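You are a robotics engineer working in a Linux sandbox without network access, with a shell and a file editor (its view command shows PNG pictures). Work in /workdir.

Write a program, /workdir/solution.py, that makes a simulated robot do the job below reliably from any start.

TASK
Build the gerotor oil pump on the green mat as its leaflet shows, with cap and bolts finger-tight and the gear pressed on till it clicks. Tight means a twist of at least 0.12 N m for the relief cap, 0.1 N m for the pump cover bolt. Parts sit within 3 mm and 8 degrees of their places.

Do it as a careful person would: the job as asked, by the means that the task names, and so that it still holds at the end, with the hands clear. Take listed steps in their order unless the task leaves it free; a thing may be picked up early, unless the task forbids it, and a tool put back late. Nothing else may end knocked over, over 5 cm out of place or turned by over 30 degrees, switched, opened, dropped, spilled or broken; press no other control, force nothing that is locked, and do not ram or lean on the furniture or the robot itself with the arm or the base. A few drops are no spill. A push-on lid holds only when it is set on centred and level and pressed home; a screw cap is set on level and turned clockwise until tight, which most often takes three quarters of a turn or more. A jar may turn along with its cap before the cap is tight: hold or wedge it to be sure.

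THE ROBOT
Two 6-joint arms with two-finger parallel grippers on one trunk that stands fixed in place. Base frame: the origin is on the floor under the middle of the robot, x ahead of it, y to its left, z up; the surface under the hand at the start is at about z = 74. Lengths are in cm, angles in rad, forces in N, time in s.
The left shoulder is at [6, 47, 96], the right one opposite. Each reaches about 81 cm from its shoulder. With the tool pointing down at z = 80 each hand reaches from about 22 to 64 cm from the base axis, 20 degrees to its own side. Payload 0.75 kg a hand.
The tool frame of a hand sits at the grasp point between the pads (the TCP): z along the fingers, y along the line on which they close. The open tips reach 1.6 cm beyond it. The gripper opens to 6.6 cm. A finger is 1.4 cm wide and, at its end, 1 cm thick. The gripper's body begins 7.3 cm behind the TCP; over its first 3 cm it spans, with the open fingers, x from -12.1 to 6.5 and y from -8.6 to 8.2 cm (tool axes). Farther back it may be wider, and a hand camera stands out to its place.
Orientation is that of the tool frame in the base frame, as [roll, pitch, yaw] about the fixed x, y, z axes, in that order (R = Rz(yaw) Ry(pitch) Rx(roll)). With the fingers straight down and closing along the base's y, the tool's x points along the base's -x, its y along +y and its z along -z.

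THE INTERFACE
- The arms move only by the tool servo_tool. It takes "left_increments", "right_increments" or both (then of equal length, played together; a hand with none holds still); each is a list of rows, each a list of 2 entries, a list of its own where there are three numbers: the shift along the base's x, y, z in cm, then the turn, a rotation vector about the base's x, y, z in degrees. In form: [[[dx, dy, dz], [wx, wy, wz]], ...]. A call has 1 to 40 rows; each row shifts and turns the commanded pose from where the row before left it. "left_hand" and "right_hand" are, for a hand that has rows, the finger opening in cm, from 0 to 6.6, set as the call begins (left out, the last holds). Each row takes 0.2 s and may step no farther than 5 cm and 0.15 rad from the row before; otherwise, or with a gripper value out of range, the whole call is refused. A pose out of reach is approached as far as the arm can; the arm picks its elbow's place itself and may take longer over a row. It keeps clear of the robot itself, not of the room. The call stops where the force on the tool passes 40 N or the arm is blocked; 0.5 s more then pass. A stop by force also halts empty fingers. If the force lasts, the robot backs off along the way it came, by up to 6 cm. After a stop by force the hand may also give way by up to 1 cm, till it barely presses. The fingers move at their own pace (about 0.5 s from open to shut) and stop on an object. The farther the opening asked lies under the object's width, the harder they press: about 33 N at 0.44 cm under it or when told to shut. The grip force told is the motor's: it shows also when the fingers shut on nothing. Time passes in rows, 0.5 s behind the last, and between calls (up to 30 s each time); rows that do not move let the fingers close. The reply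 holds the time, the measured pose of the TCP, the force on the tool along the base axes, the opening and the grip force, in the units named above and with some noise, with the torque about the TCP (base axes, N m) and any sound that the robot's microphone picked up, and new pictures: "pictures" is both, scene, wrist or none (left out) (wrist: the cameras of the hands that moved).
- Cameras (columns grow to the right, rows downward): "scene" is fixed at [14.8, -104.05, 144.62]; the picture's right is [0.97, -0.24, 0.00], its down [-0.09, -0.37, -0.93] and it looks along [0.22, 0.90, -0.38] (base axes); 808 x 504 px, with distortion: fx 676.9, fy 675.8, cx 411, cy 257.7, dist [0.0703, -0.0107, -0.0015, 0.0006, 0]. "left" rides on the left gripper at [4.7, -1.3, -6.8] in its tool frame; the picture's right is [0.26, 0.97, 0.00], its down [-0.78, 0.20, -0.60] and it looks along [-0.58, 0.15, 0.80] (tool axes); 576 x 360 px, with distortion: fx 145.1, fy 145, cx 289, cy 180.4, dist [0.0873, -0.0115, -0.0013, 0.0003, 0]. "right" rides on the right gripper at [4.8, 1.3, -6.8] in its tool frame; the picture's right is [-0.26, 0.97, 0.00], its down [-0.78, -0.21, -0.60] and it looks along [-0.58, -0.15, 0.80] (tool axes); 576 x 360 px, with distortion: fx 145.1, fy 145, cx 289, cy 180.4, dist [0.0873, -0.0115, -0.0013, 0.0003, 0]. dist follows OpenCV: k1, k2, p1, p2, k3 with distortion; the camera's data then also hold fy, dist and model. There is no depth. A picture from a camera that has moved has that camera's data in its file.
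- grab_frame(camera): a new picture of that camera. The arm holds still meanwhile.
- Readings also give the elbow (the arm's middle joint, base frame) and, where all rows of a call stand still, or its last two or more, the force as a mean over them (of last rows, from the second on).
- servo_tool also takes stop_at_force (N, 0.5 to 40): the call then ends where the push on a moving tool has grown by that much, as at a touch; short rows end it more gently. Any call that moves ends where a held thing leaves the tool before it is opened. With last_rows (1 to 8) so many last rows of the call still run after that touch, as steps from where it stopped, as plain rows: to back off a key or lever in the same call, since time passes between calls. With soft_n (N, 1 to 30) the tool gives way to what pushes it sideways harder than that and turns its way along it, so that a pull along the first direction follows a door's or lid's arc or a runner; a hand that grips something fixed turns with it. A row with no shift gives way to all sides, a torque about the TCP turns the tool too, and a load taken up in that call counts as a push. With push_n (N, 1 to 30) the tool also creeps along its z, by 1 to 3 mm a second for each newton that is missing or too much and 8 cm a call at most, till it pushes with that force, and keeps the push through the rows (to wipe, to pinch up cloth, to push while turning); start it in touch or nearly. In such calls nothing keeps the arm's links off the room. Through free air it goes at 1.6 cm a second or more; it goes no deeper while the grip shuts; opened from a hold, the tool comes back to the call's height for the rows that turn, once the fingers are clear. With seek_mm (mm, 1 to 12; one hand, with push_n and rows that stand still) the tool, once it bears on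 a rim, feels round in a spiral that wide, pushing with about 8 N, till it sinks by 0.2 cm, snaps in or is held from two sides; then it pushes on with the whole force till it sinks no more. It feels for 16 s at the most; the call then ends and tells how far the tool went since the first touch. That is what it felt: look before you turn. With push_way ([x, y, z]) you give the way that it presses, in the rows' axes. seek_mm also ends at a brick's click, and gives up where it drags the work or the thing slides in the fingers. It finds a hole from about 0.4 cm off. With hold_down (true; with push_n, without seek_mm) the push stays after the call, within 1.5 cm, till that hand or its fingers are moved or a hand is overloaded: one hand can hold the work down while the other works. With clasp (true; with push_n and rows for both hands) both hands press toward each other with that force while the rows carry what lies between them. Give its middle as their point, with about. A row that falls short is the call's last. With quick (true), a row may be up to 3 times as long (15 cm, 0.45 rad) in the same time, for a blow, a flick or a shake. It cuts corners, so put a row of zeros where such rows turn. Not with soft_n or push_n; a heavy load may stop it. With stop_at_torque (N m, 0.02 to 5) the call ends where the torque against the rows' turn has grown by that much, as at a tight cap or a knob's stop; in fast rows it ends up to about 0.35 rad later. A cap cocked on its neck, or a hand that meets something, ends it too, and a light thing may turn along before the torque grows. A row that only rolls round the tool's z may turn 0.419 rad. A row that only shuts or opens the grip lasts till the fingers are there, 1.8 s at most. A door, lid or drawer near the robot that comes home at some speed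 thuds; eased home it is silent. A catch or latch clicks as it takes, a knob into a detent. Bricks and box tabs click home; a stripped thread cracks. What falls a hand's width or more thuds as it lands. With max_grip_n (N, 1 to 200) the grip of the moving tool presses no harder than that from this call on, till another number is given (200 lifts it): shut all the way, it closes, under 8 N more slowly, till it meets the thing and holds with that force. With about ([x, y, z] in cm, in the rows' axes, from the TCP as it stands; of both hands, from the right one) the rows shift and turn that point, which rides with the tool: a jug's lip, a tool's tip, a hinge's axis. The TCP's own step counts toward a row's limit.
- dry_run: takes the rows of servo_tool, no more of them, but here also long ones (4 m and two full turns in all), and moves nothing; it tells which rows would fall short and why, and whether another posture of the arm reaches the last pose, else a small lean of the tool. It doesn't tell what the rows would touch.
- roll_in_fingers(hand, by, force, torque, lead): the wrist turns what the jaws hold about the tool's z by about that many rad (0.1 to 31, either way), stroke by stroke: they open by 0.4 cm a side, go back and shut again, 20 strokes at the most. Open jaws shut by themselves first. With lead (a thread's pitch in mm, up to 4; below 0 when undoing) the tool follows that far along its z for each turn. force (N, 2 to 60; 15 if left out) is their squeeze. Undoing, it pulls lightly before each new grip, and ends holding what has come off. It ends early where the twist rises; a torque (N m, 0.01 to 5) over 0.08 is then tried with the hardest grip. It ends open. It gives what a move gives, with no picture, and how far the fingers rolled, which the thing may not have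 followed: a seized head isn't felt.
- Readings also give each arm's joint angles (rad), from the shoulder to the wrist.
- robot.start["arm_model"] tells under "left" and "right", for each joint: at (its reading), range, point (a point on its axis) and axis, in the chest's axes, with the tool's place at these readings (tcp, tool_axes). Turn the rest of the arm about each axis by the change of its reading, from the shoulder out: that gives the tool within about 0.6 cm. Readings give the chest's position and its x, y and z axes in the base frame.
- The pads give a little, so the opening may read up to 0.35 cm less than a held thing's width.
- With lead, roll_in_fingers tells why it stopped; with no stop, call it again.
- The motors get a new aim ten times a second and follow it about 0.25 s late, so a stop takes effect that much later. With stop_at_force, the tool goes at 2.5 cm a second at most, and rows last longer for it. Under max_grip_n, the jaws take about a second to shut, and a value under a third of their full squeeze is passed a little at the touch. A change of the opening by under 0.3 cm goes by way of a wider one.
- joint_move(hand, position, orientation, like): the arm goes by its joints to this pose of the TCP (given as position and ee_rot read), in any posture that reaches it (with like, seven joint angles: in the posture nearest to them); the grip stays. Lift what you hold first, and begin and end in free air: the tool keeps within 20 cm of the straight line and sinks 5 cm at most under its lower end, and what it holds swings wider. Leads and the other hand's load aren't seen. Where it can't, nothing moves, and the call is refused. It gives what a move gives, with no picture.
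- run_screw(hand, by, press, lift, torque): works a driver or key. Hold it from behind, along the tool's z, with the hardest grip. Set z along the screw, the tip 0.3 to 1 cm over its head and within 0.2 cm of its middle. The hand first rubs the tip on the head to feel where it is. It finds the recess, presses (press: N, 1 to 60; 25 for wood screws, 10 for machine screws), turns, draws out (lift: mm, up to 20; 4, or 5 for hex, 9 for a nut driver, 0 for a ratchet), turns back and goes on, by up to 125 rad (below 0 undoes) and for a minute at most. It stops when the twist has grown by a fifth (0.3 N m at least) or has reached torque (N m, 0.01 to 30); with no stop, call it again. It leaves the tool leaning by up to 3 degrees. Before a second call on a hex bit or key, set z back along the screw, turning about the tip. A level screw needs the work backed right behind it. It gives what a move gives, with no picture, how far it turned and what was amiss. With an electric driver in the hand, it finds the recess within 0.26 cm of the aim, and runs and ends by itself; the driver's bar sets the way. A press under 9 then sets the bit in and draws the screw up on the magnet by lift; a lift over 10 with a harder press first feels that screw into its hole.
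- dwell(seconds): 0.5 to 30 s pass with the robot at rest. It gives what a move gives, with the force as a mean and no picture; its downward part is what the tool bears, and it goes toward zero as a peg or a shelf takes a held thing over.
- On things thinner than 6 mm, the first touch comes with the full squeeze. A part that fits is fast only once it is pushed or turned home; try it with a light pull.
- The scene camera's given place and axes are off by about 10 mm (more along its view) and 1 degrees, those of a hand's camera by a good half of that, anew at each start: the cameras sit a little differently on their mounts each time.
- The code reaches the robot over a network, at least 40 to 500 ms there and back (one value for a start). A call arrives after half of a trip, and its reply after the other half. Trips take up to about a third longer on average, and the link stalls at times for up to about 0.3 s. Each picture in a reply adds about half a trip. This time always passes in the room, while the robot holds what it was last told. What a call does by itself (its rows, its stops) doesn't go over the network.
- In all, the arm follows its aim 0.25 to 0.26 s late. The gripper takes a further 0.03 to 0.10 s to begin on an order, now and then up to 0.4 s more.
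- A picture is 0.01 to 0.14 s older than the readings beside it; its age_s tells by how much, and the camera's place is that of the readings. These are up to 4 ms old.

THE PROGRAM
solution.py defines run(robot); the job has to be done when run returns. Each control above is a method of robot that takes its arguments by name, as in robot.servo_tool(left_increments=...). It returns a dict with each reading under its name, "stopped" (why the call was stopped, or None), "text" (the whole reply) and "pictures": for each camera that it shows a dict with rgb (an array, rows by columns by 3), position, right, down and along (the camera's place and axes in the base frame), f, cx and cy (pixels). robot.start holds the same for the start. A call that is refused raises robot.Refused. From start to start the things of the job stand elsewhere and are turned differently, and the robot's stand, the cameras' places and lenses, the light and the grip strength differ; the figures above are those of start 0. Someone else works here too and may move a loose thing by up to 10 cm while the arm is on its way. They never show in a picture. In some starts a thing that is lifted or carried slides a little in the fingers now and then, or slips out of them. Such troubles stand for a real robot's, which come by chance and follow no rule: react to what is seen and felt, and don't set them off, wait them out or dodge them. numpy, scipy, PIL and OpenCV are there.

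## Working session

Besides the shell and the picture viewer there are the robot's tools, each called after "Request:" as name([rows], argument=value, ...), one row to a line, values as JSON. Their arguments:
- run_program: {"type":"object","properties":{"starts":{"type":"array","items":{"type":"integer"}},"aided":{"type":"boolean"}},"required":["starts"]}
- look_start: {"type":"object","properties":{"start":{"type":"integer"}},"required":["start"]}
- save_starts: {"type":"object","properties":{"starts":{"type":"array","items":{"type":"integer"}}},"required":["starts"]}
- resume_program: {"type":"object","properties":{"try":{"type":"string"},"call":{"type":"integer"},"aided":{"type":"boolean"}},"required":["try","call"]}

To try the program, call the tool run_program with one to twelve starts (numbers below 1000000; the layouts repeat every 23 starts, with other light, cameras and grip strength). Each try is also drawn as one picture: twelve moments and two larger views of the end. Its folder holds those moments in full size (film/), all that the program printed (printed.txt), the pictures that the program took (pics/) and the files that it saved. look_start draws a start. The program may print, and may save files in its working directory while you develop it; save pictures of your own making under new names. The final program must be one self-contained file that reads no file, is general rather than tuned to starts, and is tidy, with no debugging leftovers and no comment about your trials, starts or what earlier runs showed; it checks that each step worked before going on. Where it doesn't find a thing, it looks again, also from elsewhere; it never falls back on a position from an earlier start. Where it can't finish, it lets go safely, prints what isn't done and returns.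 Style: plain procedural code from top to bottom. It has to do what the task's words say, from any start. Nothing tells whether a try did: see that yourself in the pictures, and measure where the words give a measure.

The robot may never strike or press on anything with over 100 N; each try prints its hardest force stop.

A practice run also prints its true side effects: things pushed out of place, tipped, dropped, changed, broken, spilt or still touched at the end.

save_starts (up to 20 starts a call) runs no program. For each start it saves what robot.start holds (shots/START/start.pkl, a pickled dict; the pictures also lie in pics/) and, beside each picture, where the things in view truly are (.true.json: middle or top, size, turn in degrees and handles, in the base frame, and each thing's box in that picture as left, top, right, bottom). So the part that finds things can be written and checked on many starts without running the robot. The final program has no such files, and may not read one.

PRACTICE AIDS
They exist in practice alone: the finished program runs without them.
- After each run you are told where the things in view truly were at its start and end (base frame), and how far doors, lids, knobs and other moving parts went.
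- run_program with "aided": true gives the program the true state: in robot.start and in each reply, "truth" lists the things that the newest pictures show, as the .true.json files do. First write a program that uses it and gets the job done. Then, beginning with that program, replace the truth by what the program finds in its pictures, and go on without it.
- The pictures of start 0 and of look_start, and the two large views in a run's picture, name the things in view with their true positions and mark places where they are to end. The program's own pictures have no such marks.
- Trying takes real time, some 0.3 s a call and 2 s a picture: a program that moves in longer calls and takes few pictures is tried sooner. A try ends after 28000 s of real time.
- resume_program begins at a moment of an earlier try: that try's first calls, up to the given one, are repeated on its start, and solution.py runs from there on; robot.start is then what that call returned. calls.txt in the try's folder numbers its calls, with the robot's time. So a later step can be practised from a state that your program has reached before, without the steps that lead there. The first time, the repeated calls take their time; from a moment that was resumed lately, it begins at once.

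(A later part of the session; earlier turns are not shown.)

```bash
cd /workdir; cat src/s7_plan.py
```

```text
# ---------------------------------------------------------------- reach and room

REACH = 59.0
CORNERS = np.array([(x, side * y, z) for side in (-1, 1) for x, y, z in ((7, 2.8, -6.5), (-12.3, 3, -9.5), (0, 8.7, -7.2))])


def tilt_of(tools):
    return np.arccos(np.clip(-tools[..., 2, 2], -1, 1))


def awkwardness(hand, tools):
    """A cost for each of any number of tool poses; endless where the arm can't go or the gripper meets the mat."""
    stretch, joints = postures(hand, tools)
    twist, pitch, roll = np.abs(joints[..., 3]), joints[..., 4], np.abs(joints[..., 5])
    lowest = tools[..., 2, 3] + (tools[..., 2, :3] @ CORNERS.T).min(-1)
    possible = (stretch < REACH) & (stretch > 24) & (pitch > 0.25) & (pitch < 2) & (twist < 1.9) & (roll < 2.4)
    possible &= (lowest > MAT + 0.8) & (joints[..., 1] < 1.18)
    cost = 2 * tilt_of(tools) + 0.4 * twist + 0.2 * roll + 2 * np.maximum(0, 0.6 - pitch) + 0.1 * np.maximum(0, stretch - 56)
    cost += 10 * np.maximum(0, joints[..., 1] - 1.1) + 60 * np.maximum(0, joints[..., 1] - 1.14)
    return np.where(possible, cost, np.inf)


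def raised(hand, tool, height):
    """The tool so much higher, and drawn toward the shoulder if it would be out of reach there."""
    tool = frame(UP * height) @ tool
    stretch, joints = postures(hand, tool)
    return frame(-1.1 * max(0.0, stretch - REACH - 0.4) * heading(-joints[0])) @ tool


def points_on(names):
    return np.vstack([np.zeros((0, 3))] + [carry(where(name), shape_of(name)["rims"][::3]) for name in names])


def standing(skip=()):
    """The things that are known and not in a hand."""
    return [name for name in THINGS if known(name) and name not in skip and world["parent"][name] not in HANDS]


def obstacles(skip=()):
    return np.vstack([world["walls"], points_on(standing(skip))])


def room_round(tool, boxes, points):
    """The least distance from boxes in the tool's frame to the points."""
    local = carry(inverse(tool), points)
    local = local[(np.abs(local - (-2, 0, -7)) < (14, 12, 17)).all(1), None]
    outside = np.maximum(np.maximum(boxes[:, :, 0] - local, local - boxes[:, :, 1]), 0)
    return np.sqrt((outside ** 2).sum(2).min(initial=81))


def best_of(hand, tools, costs, boxes, points, onward=None):
    """The cost and the index of the best of these tool poses, with heed to the room round the gripper,
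    also on its way through any onward shifts."""
    costs, best = costs + awkwardness(hand, tools), (np.inf, None)
    for index in np.argsort(costs)[:150]:
        if costs[index] >= best[0]:
            break
        shifts = np.zeros((1, 3)) if onward is None else np.linspace(0, onward[index], 1 + int(np.ceil(length(onward[index]))))
        room = min(room_round(frame(shift) @ tools[index], boxes, points) for shift in shifts)
        cost = costs[index] + 0.5 / min(room + 1e-6, 2) - 0.25
        if room > 0.25 and cost < best[0]:
            best = cost, index
    return best


def travel(hand, goal, opening=None):
    """Goes up, across and down to a pose in free air, no higher than it takes to clear everything on the way."""
    arm, start, points = world[hand], where(hand), obstacles()
    boxes = gripper_boxes(max(arm["opening"], opening or 0))
    for name in children_of(hand):
        outline = carry(world["pose"][name], shape_of(name)["rims"])
        boxes = np.vstack([boxes, np.c_[outline.min(0), outline.max(0)][None]])
    ways = []
    for level in max(start[2, 3], goal[2, 3]) + np.arange(0, 14, 1.5):
        ends = [raised(hand, pose, level - pose[2, 3]) for pose in (start, goal)]
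        joints = [joints_for(hand, pose) for pose in ends]
        if joints[0] is None or joints[1] is None:
            continue
        tools = np.array([forward(arm["chain"], step + arm["error"])[0] for step in np.linspace(*joints, 16)])
        lowest = tools[:, 2, 3] + (tools[:, None, 2, :3, None] * boxes).min(3).sum(2).min(1)
        room = min(lowest.min() - MAT, *(room_round(tool, boxes, points) for tool in tools))
        ways.append((room - 0.03 * level, level, ends))
        if room > 1.5:
            break
    if not ways:
        raise RuntimeError(f"the {hand} arm has no way to go")
    _, level, ends = max(ways, key=lambda way: way[0])
    restate(hand, arm["aim"])
    if level > start[2, 3] + 0.5:
        move(hand, ends[0], pace=1.5)
    if level > goal[2, 3] + 0.5:
        move(hand, ends[1], opening=opening)
    move(hand, goal, pace=2.5 if level <= goal[2, 3] + 0.5 else 1.5, opening=opening)


def side_of(hand):
    return 1 if hand == "left" else -1


def park(hand):
    travel(hand, tool_pose((24, 34 * side_of(hand), MAT + 30), -0.7 * side_of(hand)))


def call_on(hand):
    """Only one arm is over the mat at a time."""
    if world["working"] != hand:
        park(HANDS[hand == "left"])
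        world["working"] = hand

# ---------------------------------------------------------------- grips and places

TILTS = np.array([0, 0.13, 0.25, 0.36, 0.47, 0.58, 0.69, 0.8])
# For each kind: the fingertips' height on it, its width there, the degrees between facings, and the cost of fitting it aslant.
HOLDS = {"outer rotor": (0.9, 5.5, 15, 12), "inner rotor": (2.1, 1.2, 15, 4), "plunger": (0.85, 1.2, 12, 5),
         "spring": (1.35, 1.1, 15, 4), "gear": (1.05, 2.18, 15, 4), "cap": (0.95, 2.17, 15, 6), "bolt": (0.6, 1.3, 60, 4),
         "cover": (0.85, 2.76, 15, 4), "body": (1.6, 1.1, 0, 0)}
# Masses in kg, and the moment in kg cm, with that of the arm itself, that a shoulder lifts with some to spare.
MASSES, STRENGTH = {"body": 0.35, "outer rotor": 0.14, "inner rotor": 0.12, "gear": 0.12, "cover": 0.11}, 143.0


def lying(pose):
    return lean_of(pose) > 1.2


def propped(pose):
    return 0.25 < lean_of(pose) <= 1.2


def inverted(pose):
    return lean_of(pose) > 2.6


def grip_at(point, facing, tilt):
    return tool_pose(point + 0.35 * abs(np.sin(tilt)) * UP + 0.3 * np.sin(tilt) * heading(facing), facing, tilt)


def wall_grips():
    """The grips astride the body's wall in which the fingers keep clear of its ears, its ports and its tower."""
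    def clear(grip, opening, least):
        points = carry(inverse(grip), bulk)
        hulls = [ConvexHull(solid).equations for solid in finger_solids(opening)]
        return all((points @ planes[:, :3].T + planes[:, 3]).max(1).min() > least for planes in hulls)
    bulk, grips = SHAPES["body"]["bulk"][SHAPES["body"]["bulk"][:, 2] > 1.5], []
    for angle in np.radians([-149, -90, -31, *range(34, 67, 8), *range(114, 147, 8)]):
        point = heading(angle) * (3.43 + ECCENTRIC * np.cos(angle) / 2) + UP * HOLDS["body"][0]
        grips += [grip_at(point, angle + side * np.pi / 2, tilt) for side in (-1, 1) for tilt in TILTS]
    return np.array([grip for grip in grips if clear(grip, 2.0, -0.1) and clear(grip, 2.8, 0.0)])


WALL_GRIPS = wall_grips()


def grips_of(name, pose):
    """The tool's poses, in the part's own frame, for all grips on a part that rests as this pose does."""
    height, _, step, _ = HOLDS[kind_of(name)]
    if name == "body":
        return WALL_GRIPS
    if propped(pose) or (lying(pose) and not inverted(pose)):
        above, tilts = np.arctan2(pose[2, 1], pose[2, 0]), np.r_[TILTS, -TILTS[2::2]]
        ways = [(above + np.pi * (side > 0), side * (lean_of(pose) - tilt)) for side in (-1, 1) for tilt in tilts]
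    else:
        tilts = np.pi - TILTS if inverted(pose) else TILTS
        ways = [(facing, tilt) for facing in np.radians(range(0, 360, step)) for tilt in tilts]
    grips = np.array([grip_at(UP * height, facing, tilt) for facing, tilt in ways])
    tools = pose @ grips
    lowest = tools[:, 2, 3] + tools[:, 2, :3] @ TIP - 0.5 * np.abs(tools[:, 2, 0])
    floor = carry(pose, shape_of(name)["rims"])[:, 2].min()
    grips[:, :3, 3] += np.maximum(0, max(MAT + 0.15, floor + 0.3 * (floor > MAT + 2)) - lowest)[:, None] * pose[2, :3]
    return grips


def opening_for(name):
    return min(WIDE, HOLDS[kind_of(name)][1] + 1.4)


def drags_for(hand, name, tools):
    """How far a part has to be drawn toward the shoulder before that is strong enough to lift it with each of these grips."""
    shoulder = world[hand]["chain"]["points"][1, :2]
    wrist, tips = (np.linalg.norm(tools[..., :2, 3] - back * tools[..., :2, 2] - shoulder, axis=-1) for back in (WRIST, 0))
    elbow = ARM / 2 * np.sin(postures(hand, tools)[1][..., 1] + 0.2)
    moment = 1.17 * elbow + 1.14 * wrist + 0.53 * tips + MASSES.get(name, 0) * from_shoulder(hand, where(name)[:3, 3])[0]
    return (moment - STRENGTH) / 2.4


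def inward(hand, name):
    return -heading(from_shoulder(hand, where(name)[:3, 3])[1])


def free_run(hand, name):
    """How far a part can be drawn over the mat toward the shoulder without meeting another."""
    steps = np.arange(0, 13, 0.5)
    places = np.array([frame(step * inward(hand, name)) @ where(name) for step in steps])
    room = clearances(name, places, obstacles([name] + children_of(name)))
    return steps[np.cumprod(room > min(1.2, room[0] - 0.01)).sum() - 1] * (world["parent"][name] is None)


def lane_of(hand, name, least=1):
    """Points on a part all along the way that it has to be drawn before it can be lifted."""
    tools = where(name) @ grips_of(name, where(name))
    drag = drags_for(hand, name, tools)[np.isfinite(awkwardness(hand, tools))].min(initial=12)
    return np.vstack([points_on([name]) + step * inward(hand, name) for step in np.arange(0, max(drag + 1, least))])


def widened(points, margin):
    return np.vstack([points] + [points + margin * heading(angle) for angle in np.arange(8) * np.pi / 4])


def loose_near(points, distance, skip):
    """The loose parts within a level distance of any of the points, the nearest first."""
    gaps = {name: clearances(name, where(name)[None], points)[0] for name in children_of(None) if name in SEATS and name != skip}
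    return [name for name in sorted(gaps, key=gaps.get) if gaps[name] < distance]


def best_grip(hand, name, grips, costs):
    """The cost and the index of the best grip on a part. Grips beside the cap's flats, or like failed ones, count as worse."""
    tools = where(name) @ grips
    drags, run = drags_for(hand, name, tools), free_run(hand, name)
    costs = costs + 0.25 * np.maximum(0, drags + 1) + np.where(drags < run + 2.5, np.maximum(0, drags - run), np.inf)
    if name == "cap" and abs(where(name)[2, 2]) > 0.4:
        costs = costs + 8 * np.abs(wrap(facing_of(grips), np.pi / 3))
    for failed in world["failed"]:
        costs = costs + 1.0 * (np.linalg.norm((tools - failed) * (1, 1, 1, 0.2), axis=(1, 2)) < 0.7)
    points = obstacles([name] + children_of(name) + [world["parent"][name]])
    onward = np.clip(drags, 0, run)[:, None] * inward(hand, name)
    return best_of(hand, tools, costs, gripper_boxes(opening_for(name)), points, onward)


def pump_at(site):
    """Points on the finished pump."""
    return carry(site, np.vstack([shape_of(name)["rims"][::5] + seat for name, seat in {"body": 0, **SEATS}.items()]))


def hemmed_in(site):
    """The loose parts that neither hand would get at, on account of the finished pump at this site."""
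    def free(name, points):
        tools, boxes = where(name) @ grips_of(name, where(name)), gripper_boxes(opening_for(name)) + (-0.3, 0.3)
        return any(best_of(hand, tools, 0, boxes, points)[1] is not None for hand in HANDS)
    fixed = obstacles(["body"] + [name for name in SEATS if name not in RACK_HOLES])
    return [name for name in children_of(None)
            if name in SEATS and not free(name, np.vstack([fixed, pump_at(site)])) and free(name, fixed)]


def seats_of(name):
    """The poses on the body, as it is believed to be, in which a part may end up."""
    x, y, z = SEATS[name]
    yaws = np.arange(18) * np.pi / 9
    if name == "inner rotor":
        yaws = 1.25 * yaw_of(world["pose"]["outer rotor"]) + np.arange(4) * np.pi / 2
    if name == "cover":
        yaws = (0, np.pi)
    return np.array([upright(x, y, z, yaw) for yaw in yaws])


def fitting_costs(name, grips):
    """How awkward it is for the main hand to fit a part with each of these grips."""
    cost = HOLDS[kind_of(name)][3] * tilt_of(grips) + 4 * (name == "cap") * (tilt_of(grips) > 0.75)
    if world["parent"].get("outer rotor") != "body" and name != "outer rotor":
        return cost
    return cost + awkwardness(world["main"], (where("body") @ seats_of(name))[:, None] @ grips).min(0)


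def headroom(points):
    """How far points on the mat lie from the leaflet at the height of the gripper's body."""
    return cKDTree(world["walls"][np.abs(world["walls"][:, 2] - MAT - 15) < 2, :2]).query(points)[0]


def site_costs(hand, places):
    """How ill a hand can work from straight above on a body at each of these places."""
    points = (places @ np.array([[*SEATS[name], 1] for name in ("cap", "bolt 1", "bolt 2", "gear")]).T)[:, :2].transpose(0, 2, 1)
    far = np.linalg.norm(points - world[hand]["chain"]["points"][1, :2], axis=2)
    free = headroom(points).min(1)
    cost = 0.25 * np.maximum(0, far.max(1) - 53) + 0.2 * np.maximum(0, 34 - far.min(1)) + 0.3 * np.maximum(0, 16 - free)
    return np.where((far.max(1) < 57) & (far.min(1) > 26) & (free > 13.5), cost, 12 + far.max(1) / 4)


def fallen_costs(name, places):
    """What it would take to fit, or else to right, a part that lay at each of these places. Such grips take a lot of room."""
    hand, grips = world["main"], grips_of(name, places[0])
    onward, boxes, points = fitting_costs(name, grips), gripper_boxes(opening_for(name)) + (-0.5, 0.5), obstacles([name])
    for rest in righted(name, places[0]):
        turned = mat_places(name, rest)[::7]
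        onward = np.minimum(onward, [best_of(hand, turned @ grip, 4, boxes, points)[0] for grip in grips])
    return np.array([best_of(hand, place @ grips, onward, boxes, points)[0] for place in places])


def place_costs(name, places):
    """What it would still take to fit a part that rested, in like manner, at each of these places."""
    hand = world["main"]
    if name == "body":
        costs, grips = site_costs(hand, places), WALL_GRIPS[tilt_of(WALL_GRIPS) > 0.5]
        return costs + (costs > 12) * np.minimum(np.min([awkwardness(hand, places @ grip) for grip in grips], axis=0), 5)
    if lying(places[0]):
        costs = fallen_costs(name, places)
    else:
        grips = grips_of(name, places[0])
        costs = np.min([awkwardness(hand, places @ grip) + cost for grip, cost in zip(grips, fitting_costs(name, grips))], axis=0)
    costs += 0.3 * np.maximum(0, 18 - headroom(places[:, :2, 3]))
    far = np.linalg.norm(places[:, :2, 3] - world[hand]["chain"]["points"][1, :2], axis=1)
    return np.minimum(costs, 12 + far / 4) + 30 * inverted(places[0])


def footprints(name, places):
    outline = shape_of(name)["rims"] @ places[0, :3, :3].T
    outline = outline[np.argmax(outline[:, :2] @ ring(1, count=20).T, axis=0)] @ places[0, :3, :3]
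    return (places[:, :2, :3] @ np.vstack([outline, outline / 2]).T + places[:, :2, 3:]).transpose(0, 2, 1)


def clearances(name, places, points):
    return cKDTree(points[:, :2]).query(footprints(name, places))[0].min(1)


def mat_places(name, rest):
    """A grid of places wholly on the green mat for a part that rests like this pose."""
    pose, half = world["mat"]
    steps = [np.linspace(-size, size, int(size / 0.9)) for size in half]
    spots = np.array([pose @ frame((x, y, 0)) for x in steps[0] for y in steps[1]])
    turns = np.array([upright(0, 0, rest[2, 3] - MAT, yaw) @ frame(axes=rest) for yaw in np.arange(12) * np.pi / 6])
    places = (spots[:, None] @ turns).reshape(-1, 4, 4)
    inside = np.abs((footprints(name, places) - pose[:2, 3]) @ pose[:2, :2]) < half - (1.5 if name == "body" else 0.5)
    return places[inside.all((1, 2))]


def can_stand(name):
    return kind_of(name) not in ("bolt", "inner rotor")


def righted(name, pose):
    """The ways to set a part down that lead to its standing upright. If it is on its head, it is first laid on its side."""
    sides = [turn((0, np.pi / 2, 0)) @ turn(UP * roll) for roll in np.arange(6) * np.pi / 3]
    ways = sides if inverted(pose) else [np.eye(3)] * can_stand(name)
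    return [frame(UP * (MAT - (shape_of(name)["rims"] @ axes[2]).min()), axes) for axes in ways]


def free_places(name, keep_clear=np.zeros((0, 3))):
    """Places on the mat with room for a part, righted or as it lies, each with what it would cost to go on from there."""
    pose, others = where(name), np.vstack([points_on(standing([name] + children_of(name))), keep_clear])
    rests = righted(name, pose)
    if lying(pose) or (not rests and world["parent"][name] in HANDS):
        rests.append(frame(UP * (MAT - points_on([name])[:, 2].min())) @ pose)
    found, costs, least = [np.zeros((0, 4, 4))], [np.zeros(0)], 2.6 if name == "body" else 1.7
    for rest in rests:
        places = mat_places(name, rest)[::5 if lying(rest) else 1]
        room = clearances(name, places, others)
        places, room = places[room > least], room[room > least]
        if len(places):
            found.append(places)
            costs.append(place_costs(name, places) + 2.5 / np.minimum(room, 6) + 3 * np.maximum(0, 2.6 - room))
    places = np.concatenate(found)
    return places, np.concatenate(costs) + 0.015 * np.linalg.norm(places[:, :3, 3] - pose[:3, 3], axis=1)


def best_place(hand, name, grip, places, costs):
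    return best_of(hand, places @ grip, costs, gripper_boxes(opening_for(name)), obstacles([name] + children_of(name)))


def best_shift(name, keep_clear=np.zeros((0, 3))):
    """(cost, hand, grip, place) for the best way to set a part down elsewhere."""
    (places, costs), grips, best = free_places(name, keep_clear), grips_of(name, where(name)), (np.inf, None, None, None)
    for hand in HANDS:
        onward = np.array([(awkwardness(hand, places @ grip) + costs).min(initial=np.inf) if possible else np.inf
                           for grip, possible in zip(grips, np.isfinite(awkwardness(hand, where(name) @ grips)))])
        for _ in range(4):
            cost, index = best_grip(hand, name, grips, onward)
            if index is None or cost >= best[0]:
                break
            rest_cost, place = best_place(hand, name, grips[index], places, costs)
            cost += rest_cost - onward[index] + 0.5 * (hand != world["main"])
            if cost < best[0]:
                best = cost, hand, grips[index], places[place]
            onward[index] = np.inf
    return best


def best_site(hand, bother=1.5):
    """(cost, place, parts in the way) for where this hand had best build the pump, if it is such a bother to move the body."""
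    places = np.concatenate([where("body")[None], mat_places("body", upright(0, 0, MAT))])
    elsewhere = np.arange(len(places)) > 0
    needed = np.where(elsewhere, 2.7, 2.0)
    costs = site_costs(hand, places) + np.where(clearances("body", places, points_on(["rack"])) > needed, 0, np.inf)
    loose = [name for name in standing(["body", "rack"]) if world["parent"][name] is None]
    blocked = np.reshape([clearances("body", places, points_on([name])) < needed for name in loose], (len(loose), len(places)))
    costs += 1.5 * blocked.sum(0) + bother * elsewhere
    best = np.argmin(costs)
    return costs[best], places[best], [name for name, hit in zip(loose, blocked[:, best]) if hit]


def choose_arm():
    """The arm that builds the pump is the one that gets best at the rack, the parts and a site for the body."""
    costs = {}
    for hand in HANDS:
        costs[hand] = best_site(hand)[0] + 6 * world["balked"].count(hand)
        costs[hand] += 6 * np.isinf(awkwardness(hand, where("body") @ WALL_GRIPS)).all()
        for name in SEATS:
            grips = grips_of(name, where(name))
            cost = (awkwardness(hand, where(name) @ grips) + HOLDS[kind_of(name)][3] * tilt_of(grips)).min()
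            costs[hand] += min(cost, 30 if name in RACK_HOLES else 3)
    world["main"] = min(HANDS, key=costs.get)
```

```bash
cd /workdir; cat src/s8_find.py
```

```text
# ---------------------------------------------------------------- finding things

TOP_CELL = 0.2
GREEN, GREY, BRASS, RED = range(4)
PAINTS = {"cap": BRASS, "plunger": BRASS, "bolt": BRASS, "spring": RED}
# The turn in degrees after which a kind looks the same, and how it may lie, or lean on something, after a fall: lean and roll.
PERIODS = {"outer rotor": 72, "inner rotor": 90, "cover": 180, "cap": 60, "bolt": 60, "gear": 15, "plunger": 1, "spring": 1}
FALLEN = {"plunger": [(90, 0)], "spring": [(90, 0)], "cap": [(90, 30)], "bolt": [(73, 0), (102, 30)],
          "inner rotor": [(90, 45), (103, 45)], "gear": [(22, 0), (44, 0)],
          "outer rotor": [(lean, roll) for lean in (22, 44, 66) for roll in (0, 36)],
          "cover": [(lean, roll) for lean in (20, 40) for roll in (0, 45, 90, 135)]}
# What stands on the next mat: its distance from the green one, its height, and from where to where behind the front edge.
OTHER_KIT = [(5, 8.2, 0, 15), (6, 6.6, 15, 39), (12.5, 12.8, 20.7, 24)]
SURVEY = [((36, 15, 20), 0.0), ((49, 18, 19), 0.0), ((56, 21, 19), 0.33)]


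def picture_by(hand):
    return hand_view(hand, pause(hand, pictures="wrist")["pictures"][hand])


def measure_all(view):
    """The things that a picture shows where they are believed to be."""
    names = sorted(filter(known, THINGS), key=lambda name: -prominence(view, name))
    found = [name for name in names if measure(view, name)]
    return found + [name for name in names if name not in found and set(children_of(name)) & set(found) and measure(view, name)]


def look(hand):
    return measure_all(picture_by(hand))


def paint_of(name):
    return PAINTS.get(kind_of(name), GREY)


def ramp(value, low, high):
    return np.clip((value - low) / (high - low), 0, 1)


def hues(colours):
    """The logarithms of red over green and of blue over green."""
    return np.log((np.maximum(colours[..., ::2], 0) + 4.0) / (np.maximum(colours[..., 1:2], 0) + 4.0))


def colour_cast(pictures):
    """The hues that grey has in a camera."""
    colours = np.vstack([picture["rgb"][:150:3, ::3].reshape(-1, 3) for picture in pictures])
    found, cast = hues(colours[(colours.min(1) > 60) & (colours.max(1) < 245)]), np.zeros(2)
    for _ in range(5):
        cast = np.median(found[np.linalg.norm(found - cast, axis=1) < 0.2], axis=0)
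    return cast


def painted(view):
    """For each pixel, how much it looks like the green mat, grey metal, brass and the red spring."""
    if "paint" not in view:
        red, blue = (hues(view["tone"]) - world[view["hand"]]["cast"]).transpose(2, 0, 1)
        ruddy = ramp(red + 0.35 * np.minimum(blue, 0), 0.15, 0.35)
        brass = ramp(blue, -0.2, -0.45) * ramp(red, -0.12, -0.02) * (1 - ruddy)
        grey = ramp(red, -0.21, -0.11) * (1 - np.maximum(brass, ruddy))
        view["paint"] = np.float32(np.dstack([ramp(red, -0.12, -0.2) * ramp(blue, 0.06, 0.0), grey, brass, ruddy]))
    return view["paint"]


def disc(size):
    return cv2.getStructuringElement(cv2.MORPH_ELLIPSE, (size, size))


def from_above(view, centre, half):
    """The picture's paints laid out on a level square just over the mat, with the cells that are in clear sight,
    those that show the green mat, and those within its outline."""
    camera = where(view["hand"]) @ inverse(view["back"])
    steps = np.arange(-half, half, TOP_CELL)
    x, y = np.meshgrid(centre[0] + steps, centre[1] + steps)
    grid = np.dstack([x, y, np.full_like(x, MAT + 1)])
    points = carry(inverse(camera), grid)
    pixels = project(view, points)
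    seen = in_sight(view, points, pixels) & (np.linalg.norm(points, axis=2) < 14 + 1.1 * (camera[2, 3] - MAT))
    seen = cv2.erode(seen.astype(np.float32), disc(5))
    paint = sample(painted(view), pixels, cv2.INTER_LINEAR)
    _, patches, sizes, _ = cv2.connectedComponentsWithStats(cv2.erode(np.uint8(paint[..., GREEN] * seen > 0.5), disc(3)))
    green, within = (patches > 0) & (sizes[patches, cv2.CC_STAT_AREA] > 12 / TOP_CELL ** 2), np.zeros_like(seen)
    if green.any():
        cv2.fillConvexPoly(within, cv2.convexHull(cv2.findNonZero(np.uint8(green))), 1)
    return {"grid": grid, "eye": camera[:3, 3], "paint": paint, "seen": seen, "green": green, "within": within}


def cells_of(top, name, pose):
    """The cells of a view from above that a thing covers."""
    rays = carry(pose, shape_of(name)["bulk"]) - top["eye"]
    spots = top["eye"] + rays * np.minimum((MAT + 1 - top["eye"][2]) / np.minimum(rays[:, 2:], -1e-3), 3)
    return np.rint((spots - top["grid"][0, 0])[:, :2] / TOP_CELL).astype(int)


def likeness(top, signed, name, pose, reach=7):
    """How well a thing's silhouette, shifted by some cells, covers its paint and no more; and the pose so shifted.
    The signed cells are 1 on its paint, -1 on any other, and 0 where that can't be told."""
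    cells = cells_of(top, name, pose)
    low = cells.min(0) - 6
    mask = np.zeros((cells.max(0) + 7 - low)[::-1], np.float32)
    mask[cells[:, 1] - low[1], cells[:, 0] - low[0]] = 1
    mask = cv2.morphologyEx(mask, cv2.MORPH_CLOSE, disc(3))
    band = cv2.dilate(mask, disc(9)) - cv2.dilate(mask, disc(3))
    window = cv2.warpAffine(signed, np.c_[np.eye(2), reach - low], (mask.shape[1] + 2 * reach, mask.shape[0] + 2 * reach))
    pattern = (mask / mask.sum() - band / band.sum()) / 2
    agree, told = (cv2.matchTemplate(*pair, cv2.TM_CCORR) for pair in ((window, pattern), (np.abs(window), np.abs(pattern))))
    _, score, _, shift = cv2.minMaxLoc(agree / (0.25 + 0.75 * told))
    return score, frame((*(np.array(shift) - reach) * TOP_CELL, 0)) @ pose


def rests_of(name, fallen):
    """For each way in which a thing may rest on the mat, poses with its middle, or the rack's spring, over the origin.
    A body with parts on it looks much the same from both ends, and is taken not to have been turned round."""
    kind, rests = kind_of(name), []
    ways = [(0, 0)] * can_stand(name) + FALLEN.get(kind, []) * fallen
    for lean, roll in np.radians(ways):
        axes = turn((0, lean, 0)) @ turn(UP * roll)
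        middle = RACK_HOLES["spring"][:3, 3] if name == "rack" else axes @ shape_of(name)["bulk"].mean(0)
        rest = frame((-middle[0], -middle[1], MAT - (shape_of(name)["rims"] @ axes[2]).min()), axes)
        period, step = (360, 15) if lean else (PERIODS.get(kind, 360), 3 if name == "rack" else 9)
        yaws = yaw_of(where(name)) + np.linspace(-1.2, 1.2, 17) if children_of(name) else np.radians(range(0, period, step))
        rests.append([upright(0, 0, 0, yaw) @ rest for yaw in yaws])
    return rests


def perches(top, point):
    """The points, on top of the pump or else in sight on the mat, where a part seen at a point of a view from above may rest."""
    pump = np.vstack([carry(where(name), shape_of(name)["bulk"]) for name in ["body"] + children_of("body")])
    sight = sights_from(top["eye"], point)[0]
    found = [(*point[:2], 0)] * bool(np.linalg.norm(np.cross(pump - point, sight), axis=1)[pump[:, 2] > point[2]].min() > 0.3)
    for level in MAT + np.array([BODY_TOP, BODY_TOP + PLATE, NECK_TOP]):
        spot = point + sight * (level + 0.7 - point[2]) / sight[2]
        if abs(pump[np.linalg.norm(pump[:, :2] - spot[:2], axis=1) < 0.8, 2].max(initial=MAT) - level) < 0.45:
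            found.append((*spot[:2], level - MAT))
    return found


def guesses_for(view, name, near, radius, fallen):
    """(likeness, pose) for the patches of a thing's paint that look the most like it, the best first."""
    top = from_above(view, near, radius + 8)
    free = np.ones_like(top["seen"])
    for other in THINGS:
        if known(other) and other not in [name] + children_of(name) and paint_of(other) == paint_of(name):
            cells = np.clip(cells_of(top, other, where(other)), 0, len(free) - 1)
            free[cells[:, 1], cells[:, 0]] = 0
    margin = 1 if paint_of(name) == GREY else 61 if fallen else 21
    shown = top["seen"] * cv2.erode(free, disc(5)) * cv2.dilate(top["within"], np.ones((margin, margin), np.uint8))
    signed = (2 * top["paint"][..., paint_of(name)] - 1) * shown
    beacon = "spring" if name == "rack" else name
    size = np.ptp(shape_of(beacon)["bulk"][:, :2], axis=0).min() / TOP_CELL
    paint = top["paint"][..., paint_of(beacon)] * shown
    peaks = cv2.GaussianBlur(paint, (0, 0), 0.35 * size) - 0.7 * cv2.GaussianBlur(paint, (0, 0), 0.8 * size)
    likely = (np.linalg.norm(top["grid"][..., :2] - near[:2], axis=2) < radius) & (peaks > 0.06)
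    rows, columns = np.nonzero(likely & (peaks == cv2.dilate(peaks, disc(9))))
    guesses, rests = [], rests_of(name, fallen)
    for index in np.argsort(-peaks[rows, columns])[:6]:
        point = top["grid"][rows[index], columns[index]]
        for place in map(frame, perches(top, point) if fallen and paint_of(name) != GREY else [(*point[:2], 0)]):
            for way in rests:
                guesses += sorted((likeness(top, signed, name, place @ rest) for rest in way), key=lambda guess: -guess[0])[:5]
    return sorted((guess for guess in guesses if guess[0] > 0.45), key=lambda guess: -guess[0])[:5 + 5 * len(rests)]


def suppose(name, pose):
    """Takes a thing that has just been spotted to be at about this pose."""
    stand(name, pose, (5, 0.2), 0.15 if propped(pose) else 0.002 if can_stand(name) else 0.1)
    if name == "rack":
        for part, hole in RACK_HOLES.items():
            set_node(part, "rack", hole, [0.08, 0.08, 0.03, 0.003, 0.003, 0.05])


def paint_share(view, name, pose):
    """How much of a thing's upper part, at a pose in the camera, has the thing's paint."""
    bulk = shape_of(name)["bulk"]
    points = carry(pose, bulk[bulk[:, 2] > bulk[:, 2].max() - 0.3] * (0.7, 0.7, 1))
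    pixels = project(view, points)
    return float(np.mean(sample(painted(view), pixels, cv2.INTER_LINEAR)[:, paint_of(name)] * in_sight(view, points, pixels)))


def spot(view, name, near, radius, fallen=False):
    """Looks for a loose thing afresh, by its paint and its edges. Gives (merit, pose) for all finds, the best first."""
    before, finds = {"pose": dict(world["pose"]), "parent": dict(world["parent"]), "spread": world["spread"].copy()}, []
    for like, pose in guesses_for(view, name, near, radius, fallen):
        suppose(name, pose)
        fit = match(view, name, 3)
        if name == "rack":
            shares = [paint_share(view, part, fit["pose"] @ RACK_HOLES[part]) for part in ("spring", "bolt 1", "bolt 2")]
            like = min(shares[0], np.mean(shares[1:]))
        finds += [(0.4 * like + 0.6 * fit["score"] - 0.04 * propped(pose), pose)] * bool(fit["strain"] < 20 and like > 0.33)
    world.update(before)
    least = 0.57 if name == "outer rotor" else 0.62
    return sorted((find for find in finds if find[0] > least), key=lambda find: -find[0])


def cap_reversed(view):
    """Whether a picture shows the cap the other way round than is believed.
    Its open end shows a dark bore, and a groove runs round it near the closed one."""
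    def shades(points):
        return sample(view["tone"][..., 1], project(view, carry(view["back"] @ relate(view["hand"], "cap")[0], points)))
    x, y, z = where("cap")[2, :3]
    if abs(z) > 0.7:
        bore, corners = (np.median(shades(np.c_[ring(radius, count=6), [1.9 * (z > 0)] * 6])) for radius in (0.65, 1.1))
        return (bore < 0.56 * corners) == (z > 0)
    flat = np.array([[(1.08, across, along) for across in np.linspace(-0.4, 0.4, 7)] for along in np.linspace(0, 1.9, 39)])
    profile = shades(flat @ turn(UP * np.arctan2(y, x)).T).mean(1)
    dips = np.minimum(profile[:-6], profile[6:]) - profile[3:-3]
    return dips[1:8].max() > dips[-8:-1].max()


def adopt(view, name, finds):
    """Believes the first of the finds in a picture, and tells whether there is one."""
    for _, pose in finds[:1]:
        suppose(name, pose)
        measure(view, name, 3)
        measure(view, name, 3)
        if name == "cap" and cap_reversed(view):
            displace(name, frame(UP * 1.9, turn((np.pi, 0, 0))))
    return bool(finds)


def measure_among(view, name, steps, handicaps=0):
    """Like measure, for a part that may have made any one of these steps in its own frame."""
    scores = []
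    for step in steps:
        displace(name, step)
        scores.append(match(view, name)["score"])
        displace(name, inverse(step))
    step = steps[np.argmax(np.subtract(scores, handicaps))]
    displace(name, step)
    if measure(view, name):
        return True
    displace(name, inverse(step))
    return False


def measure_turned(view, name):
    """Like measure, for a part that may have turned about its axis by any amount."""
    period = np.radians(PERIODS[kind_of(name)])
    count = int(period * shape_of(name)["bounds"][1, 0] / 0.5) + 1
    doubt(name, [0, 0, 0, 0, 0, 0.1])
    return measure_among(view, name, [upright(0, 0, 0, yaw) for yaw in wrap(np.arange(count) * period / count, period)])


def dense_span(values):
    counts, steps = np.histogram(values, np.arange(values.min(), values.max() + 1, 0.5))
    return steps[np.flatnonzero(counts > 0.1 * counts.max())[[0, -1]]] + (0, 0.5)


def outline_mat(greens):
    """Takes the green mat's outline from the points seen on it, and fences off the leaflet behind it and the next mat."""
    pose, rack = upright(0, 0, MAT, yaw_of(where("rack"))), where("rack")[:3, 3]
    low, high = np.transpose([dense_span(values) for values in carry(inverse(pose), greens).T[:2]])
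    pose, half = pose @ frame((*(low + high) / 2, 0)), (high - low) / 2
    back = -np.sign(carry(inverse(pose), rack)[1])
    profile = [(0.7, z) for z in range(9)] + [(1.3 + 0.725 * z, 8 + z) for z in range(27)]
    leaflet = [(x, back * (half[1] + y), z) for x in np.arange(-40, 40, 1.5) for y, z in profile]
    other_kit = []
    for clear, top, front, rear in OTHER_KIT:
        profile = [(clear, z) for z in np.arange(top)] + [(x, top) for x in np.arange(clear, 25, 1.5)]
        other_kit += [(half[0] + x, back * (y - half[1]), z) for y in np.arange(front, rear, 1.5) for x, z in profile]
    world["mat"], world["walls"] = (pose, half), carry(pose, leaflet + other_kit)


def survey_poses(hand, aside=0.0):
    sign = side_of(hand)
    return [tool_pose((x, sign * y, MAT + z), sign * (aside - 0.15), tilt) for (x, y, z), tilt in SURVEY]


def green_points(view):
    top = from_above(view, where(view["hand"])[:3, 3], 34)
    return top["eye"] + (top["grid"][top["green"]][::7] - top["eye"]) * (1 + 1 / (top["eye"][2] - MAT - 1))


def review(views):
    """Goes through the pictures again, starting from the best guess so far, as the filter errs after large corrections."""
    joints = {hand: world[hand]["joints"] for hand in HANDS}
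    for hand in HANDS:
        doubt_arm(hand)
    for name in children_of(None):
        suppose(name, upright(*where(name)[:2, 3], MAT, yaw_of(where(name))))
    for view in views:
        world[view["hand"]]["joints"] = view["joints"]
        set_node(view["hand"] + " play", view["hand"] + " joints", np.eye(4), PLAY)
        view["things"] = [name for name in view["things"] if measure(view, name, 5)]
        view["green"] = green_points(view) if view["things"] else np.zeros((0, 3))
    for hand in HANDS:
        world[hand]["joints"] = joints[hand]
        set_node(hand + " play", hand + " joints", np.eye(4), PLAY)


def take_stock(view):
    """The things that a picture shows, known ones and new ones."""
    things = measure_all(view)
    if things or not any(known(name) and prominence(view, name) > 2 for name in THINGS):
        for name in THINGS:
            if not known(name) and name not in RACK_HOLES and (paint_of(name) == GREY or known("rack")):
                things += [name] * adopt(view, name, spot(view, name, where(view["hand"])[:3, 3], 30))
    return things


def survey():
    """Both hands calibrate their cameras and look over the mat until the whole kit is known."""
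    views = []
    for hand in HANDS:
        restate(hand, world[hand]["joints"])
    for aside in (0.0, -0.6, 0.5):
        for hand in HANDS[::1 if world["working"] == "left" else -1]:
            call_on(hand)
            poses, pictures = survey_poses(hand, aside), [world["robot"].start["pictures"][hand]]
            if not aside:
                for pose in poses[::-1]:
                    move(hand, pose, opening=WIDE)
                    pictures.append(pause(hand, pictures="wrist")["pictures"][hand])
                world[hand]["mount"] = find_mount(pictures, world[hand]["mount"], world[hand]["opening"])[0]
                world[hand]["cast"] = colour_cast(pictures)
            for pose in poses:
                move(hand, pose)
                views.append(picture_by(hand))
                views[-1]["things"] = take_stock(views[-1])
                review(views)
        if all(map(known, THINGS)) and all(sum(view["hand"] == hand for view in views if view["things"]) > 1 for hand in HANDS):
            return outline_mat(np.vstack([view["green"] for view in views]))
    raise RuntimeError("not found: " + (", ".join(name for name in THINGS if not known(name)) or "the kit, by one hand"))


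def sights_from(eyes, point):
    """The directions from a point to any number of eyes."""
    rays = np.reshape(eyes, (-1, 3)) - point
    return rays / np.linalg.norm(rays, axis=1, keepdims=True)


def view_over(hand, point, distance, eyes):
    """(cost, pose) for a hand to have a point in clear sight from this far, from another side than earlier eyes."""
    bearing, turns = from_shoulder(hand, point)[1], np.array([0, -0.4, 0.4, -0.8, 0.8, -1.3, 1.3, -1.8, 1.8])
    sight = frame(TIP - (4.75 - 0.26 * distance, 0, 0.97 * distance - 6.75))
    tools = np.array([tool_pose(point, facing, tilt) @ sight for facing in bearing + turns for tilt in TILTS])
    alike = sights_from((tools @ world[hand]["mount"])[:, :3, 3], point) @ sights_from(eyes, point).T
    costs = np.repeat(0.5 * np.abs(turns), len(TILTS)) + 6 * ramp(alike, 0.85, 1).sum(1)
    cost, index = best_of(hand, tools, costs, gripper_boxes(WIDE) + (-0.7, 0.7), obstacles())
    return cost, None if index is None else tools[index]


def view_of(point, distance, eyes=None):
    """A picture of a point, by the main hand unless that is free and the other gets there much better; or None.
    The camera's place is added to the earlier eyes."""
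    main, eyes = world["main"], [] if eyes is None else eyes
    views = [(*view_over(hand, point, distance, eyes), hand) for hand in ([main] if children_of(main) else HANDS)]
    _, pose, hand = min(views, key=lambda view: view[0] + 2.5 * (view[2] != world["working"]))
    if pose is None:
        return None
    call_on(hand)
    travel(hand, pose, None if children_of(hand) else WIDE)
    eyes.append((where(hand) @ world[hand]["mount"])[:3, 3])
    return picture_by(hand)


def top_of(name):
    return np.r_[where(name)[:2, 3], points_on([name] + children_of(name))[:, 2].max()]


def look_for(name, point, distance, eyes):
    """A picture of a point from this far, and the finds of a loose part round about it."""
    view = view_of(point, distance, eyes)
    if view is None:
        return None, []
    for other in THINGS:
        if other not in [name] + children_of(name):
            measure(view, other)
    return view, spot(view, name, point, max(12, distance), name in world["astray"] or paint_of(name) != GREY)


def rests_alike(name, pose, other, within):
    middle, cosine = shape_of(name)["bulk"].mean(0), pose[:3, 2] @ other[:3, 2]
    reversible = name in ("plunger", "spring", "cap")
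    return length(carry(pose, middle) - carry(other, middle)) < within and (abs(cosine) if reversible else cosine) > 0.85


def confirm(name, expected):
    """Tells whether close looks show a loose part in an expected pose, or else alike in two pictures from different sides."""
    eyes, earlier = [], []
    for distance in (12, 14, 17, 14):
        view, finds = look_for(name, top_of(name), distance, eyes)
        agreed = [(merit + other_merit, pose) for merit, pose in finds for other_merit, other in earlier
                  if rests_alike(name, pose, other, 0.8)]
        agreed += [find for find in finds for pose in expected if rests_alike(name, find[1], pose, 1.5)]
        if adopt(view, name, sorted(agreed, key=lambda find: -find[0])):
            return True
        earlier += finds
        if not adopt(view, name, finds) and not earlier and len(eyes) > 1:
            break
    return False


def inspect(name):
    """Takes a close look at a loose part. If it isn't there, looks round about and then over the whole mat."""
    mat, half = world["mat"]
    sweep = [carry(mat, (x * half[0], y * half[1], 0)) for x, y in ((0.5, 0.5), (0.5, -0.5), (-0.5, -0.5), (-0.5, 0.5))]
    points, eyes = [np.r_[where(name)[:2, 3], MAT]] * 3 + sweep, []
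    found = confirm(name, [where(name)] * (name not in world["astray"]))
    while not found:
        world["astray"].add(name)
        if not points:
            raise RuntimeError(f"the {name} was not found")
        view, finds = look_for(name, points.pop(0), 25, eyes)
        found = adopt(view, name, finds) and confirm(name, [])
    world["astray"].discard(name)
```

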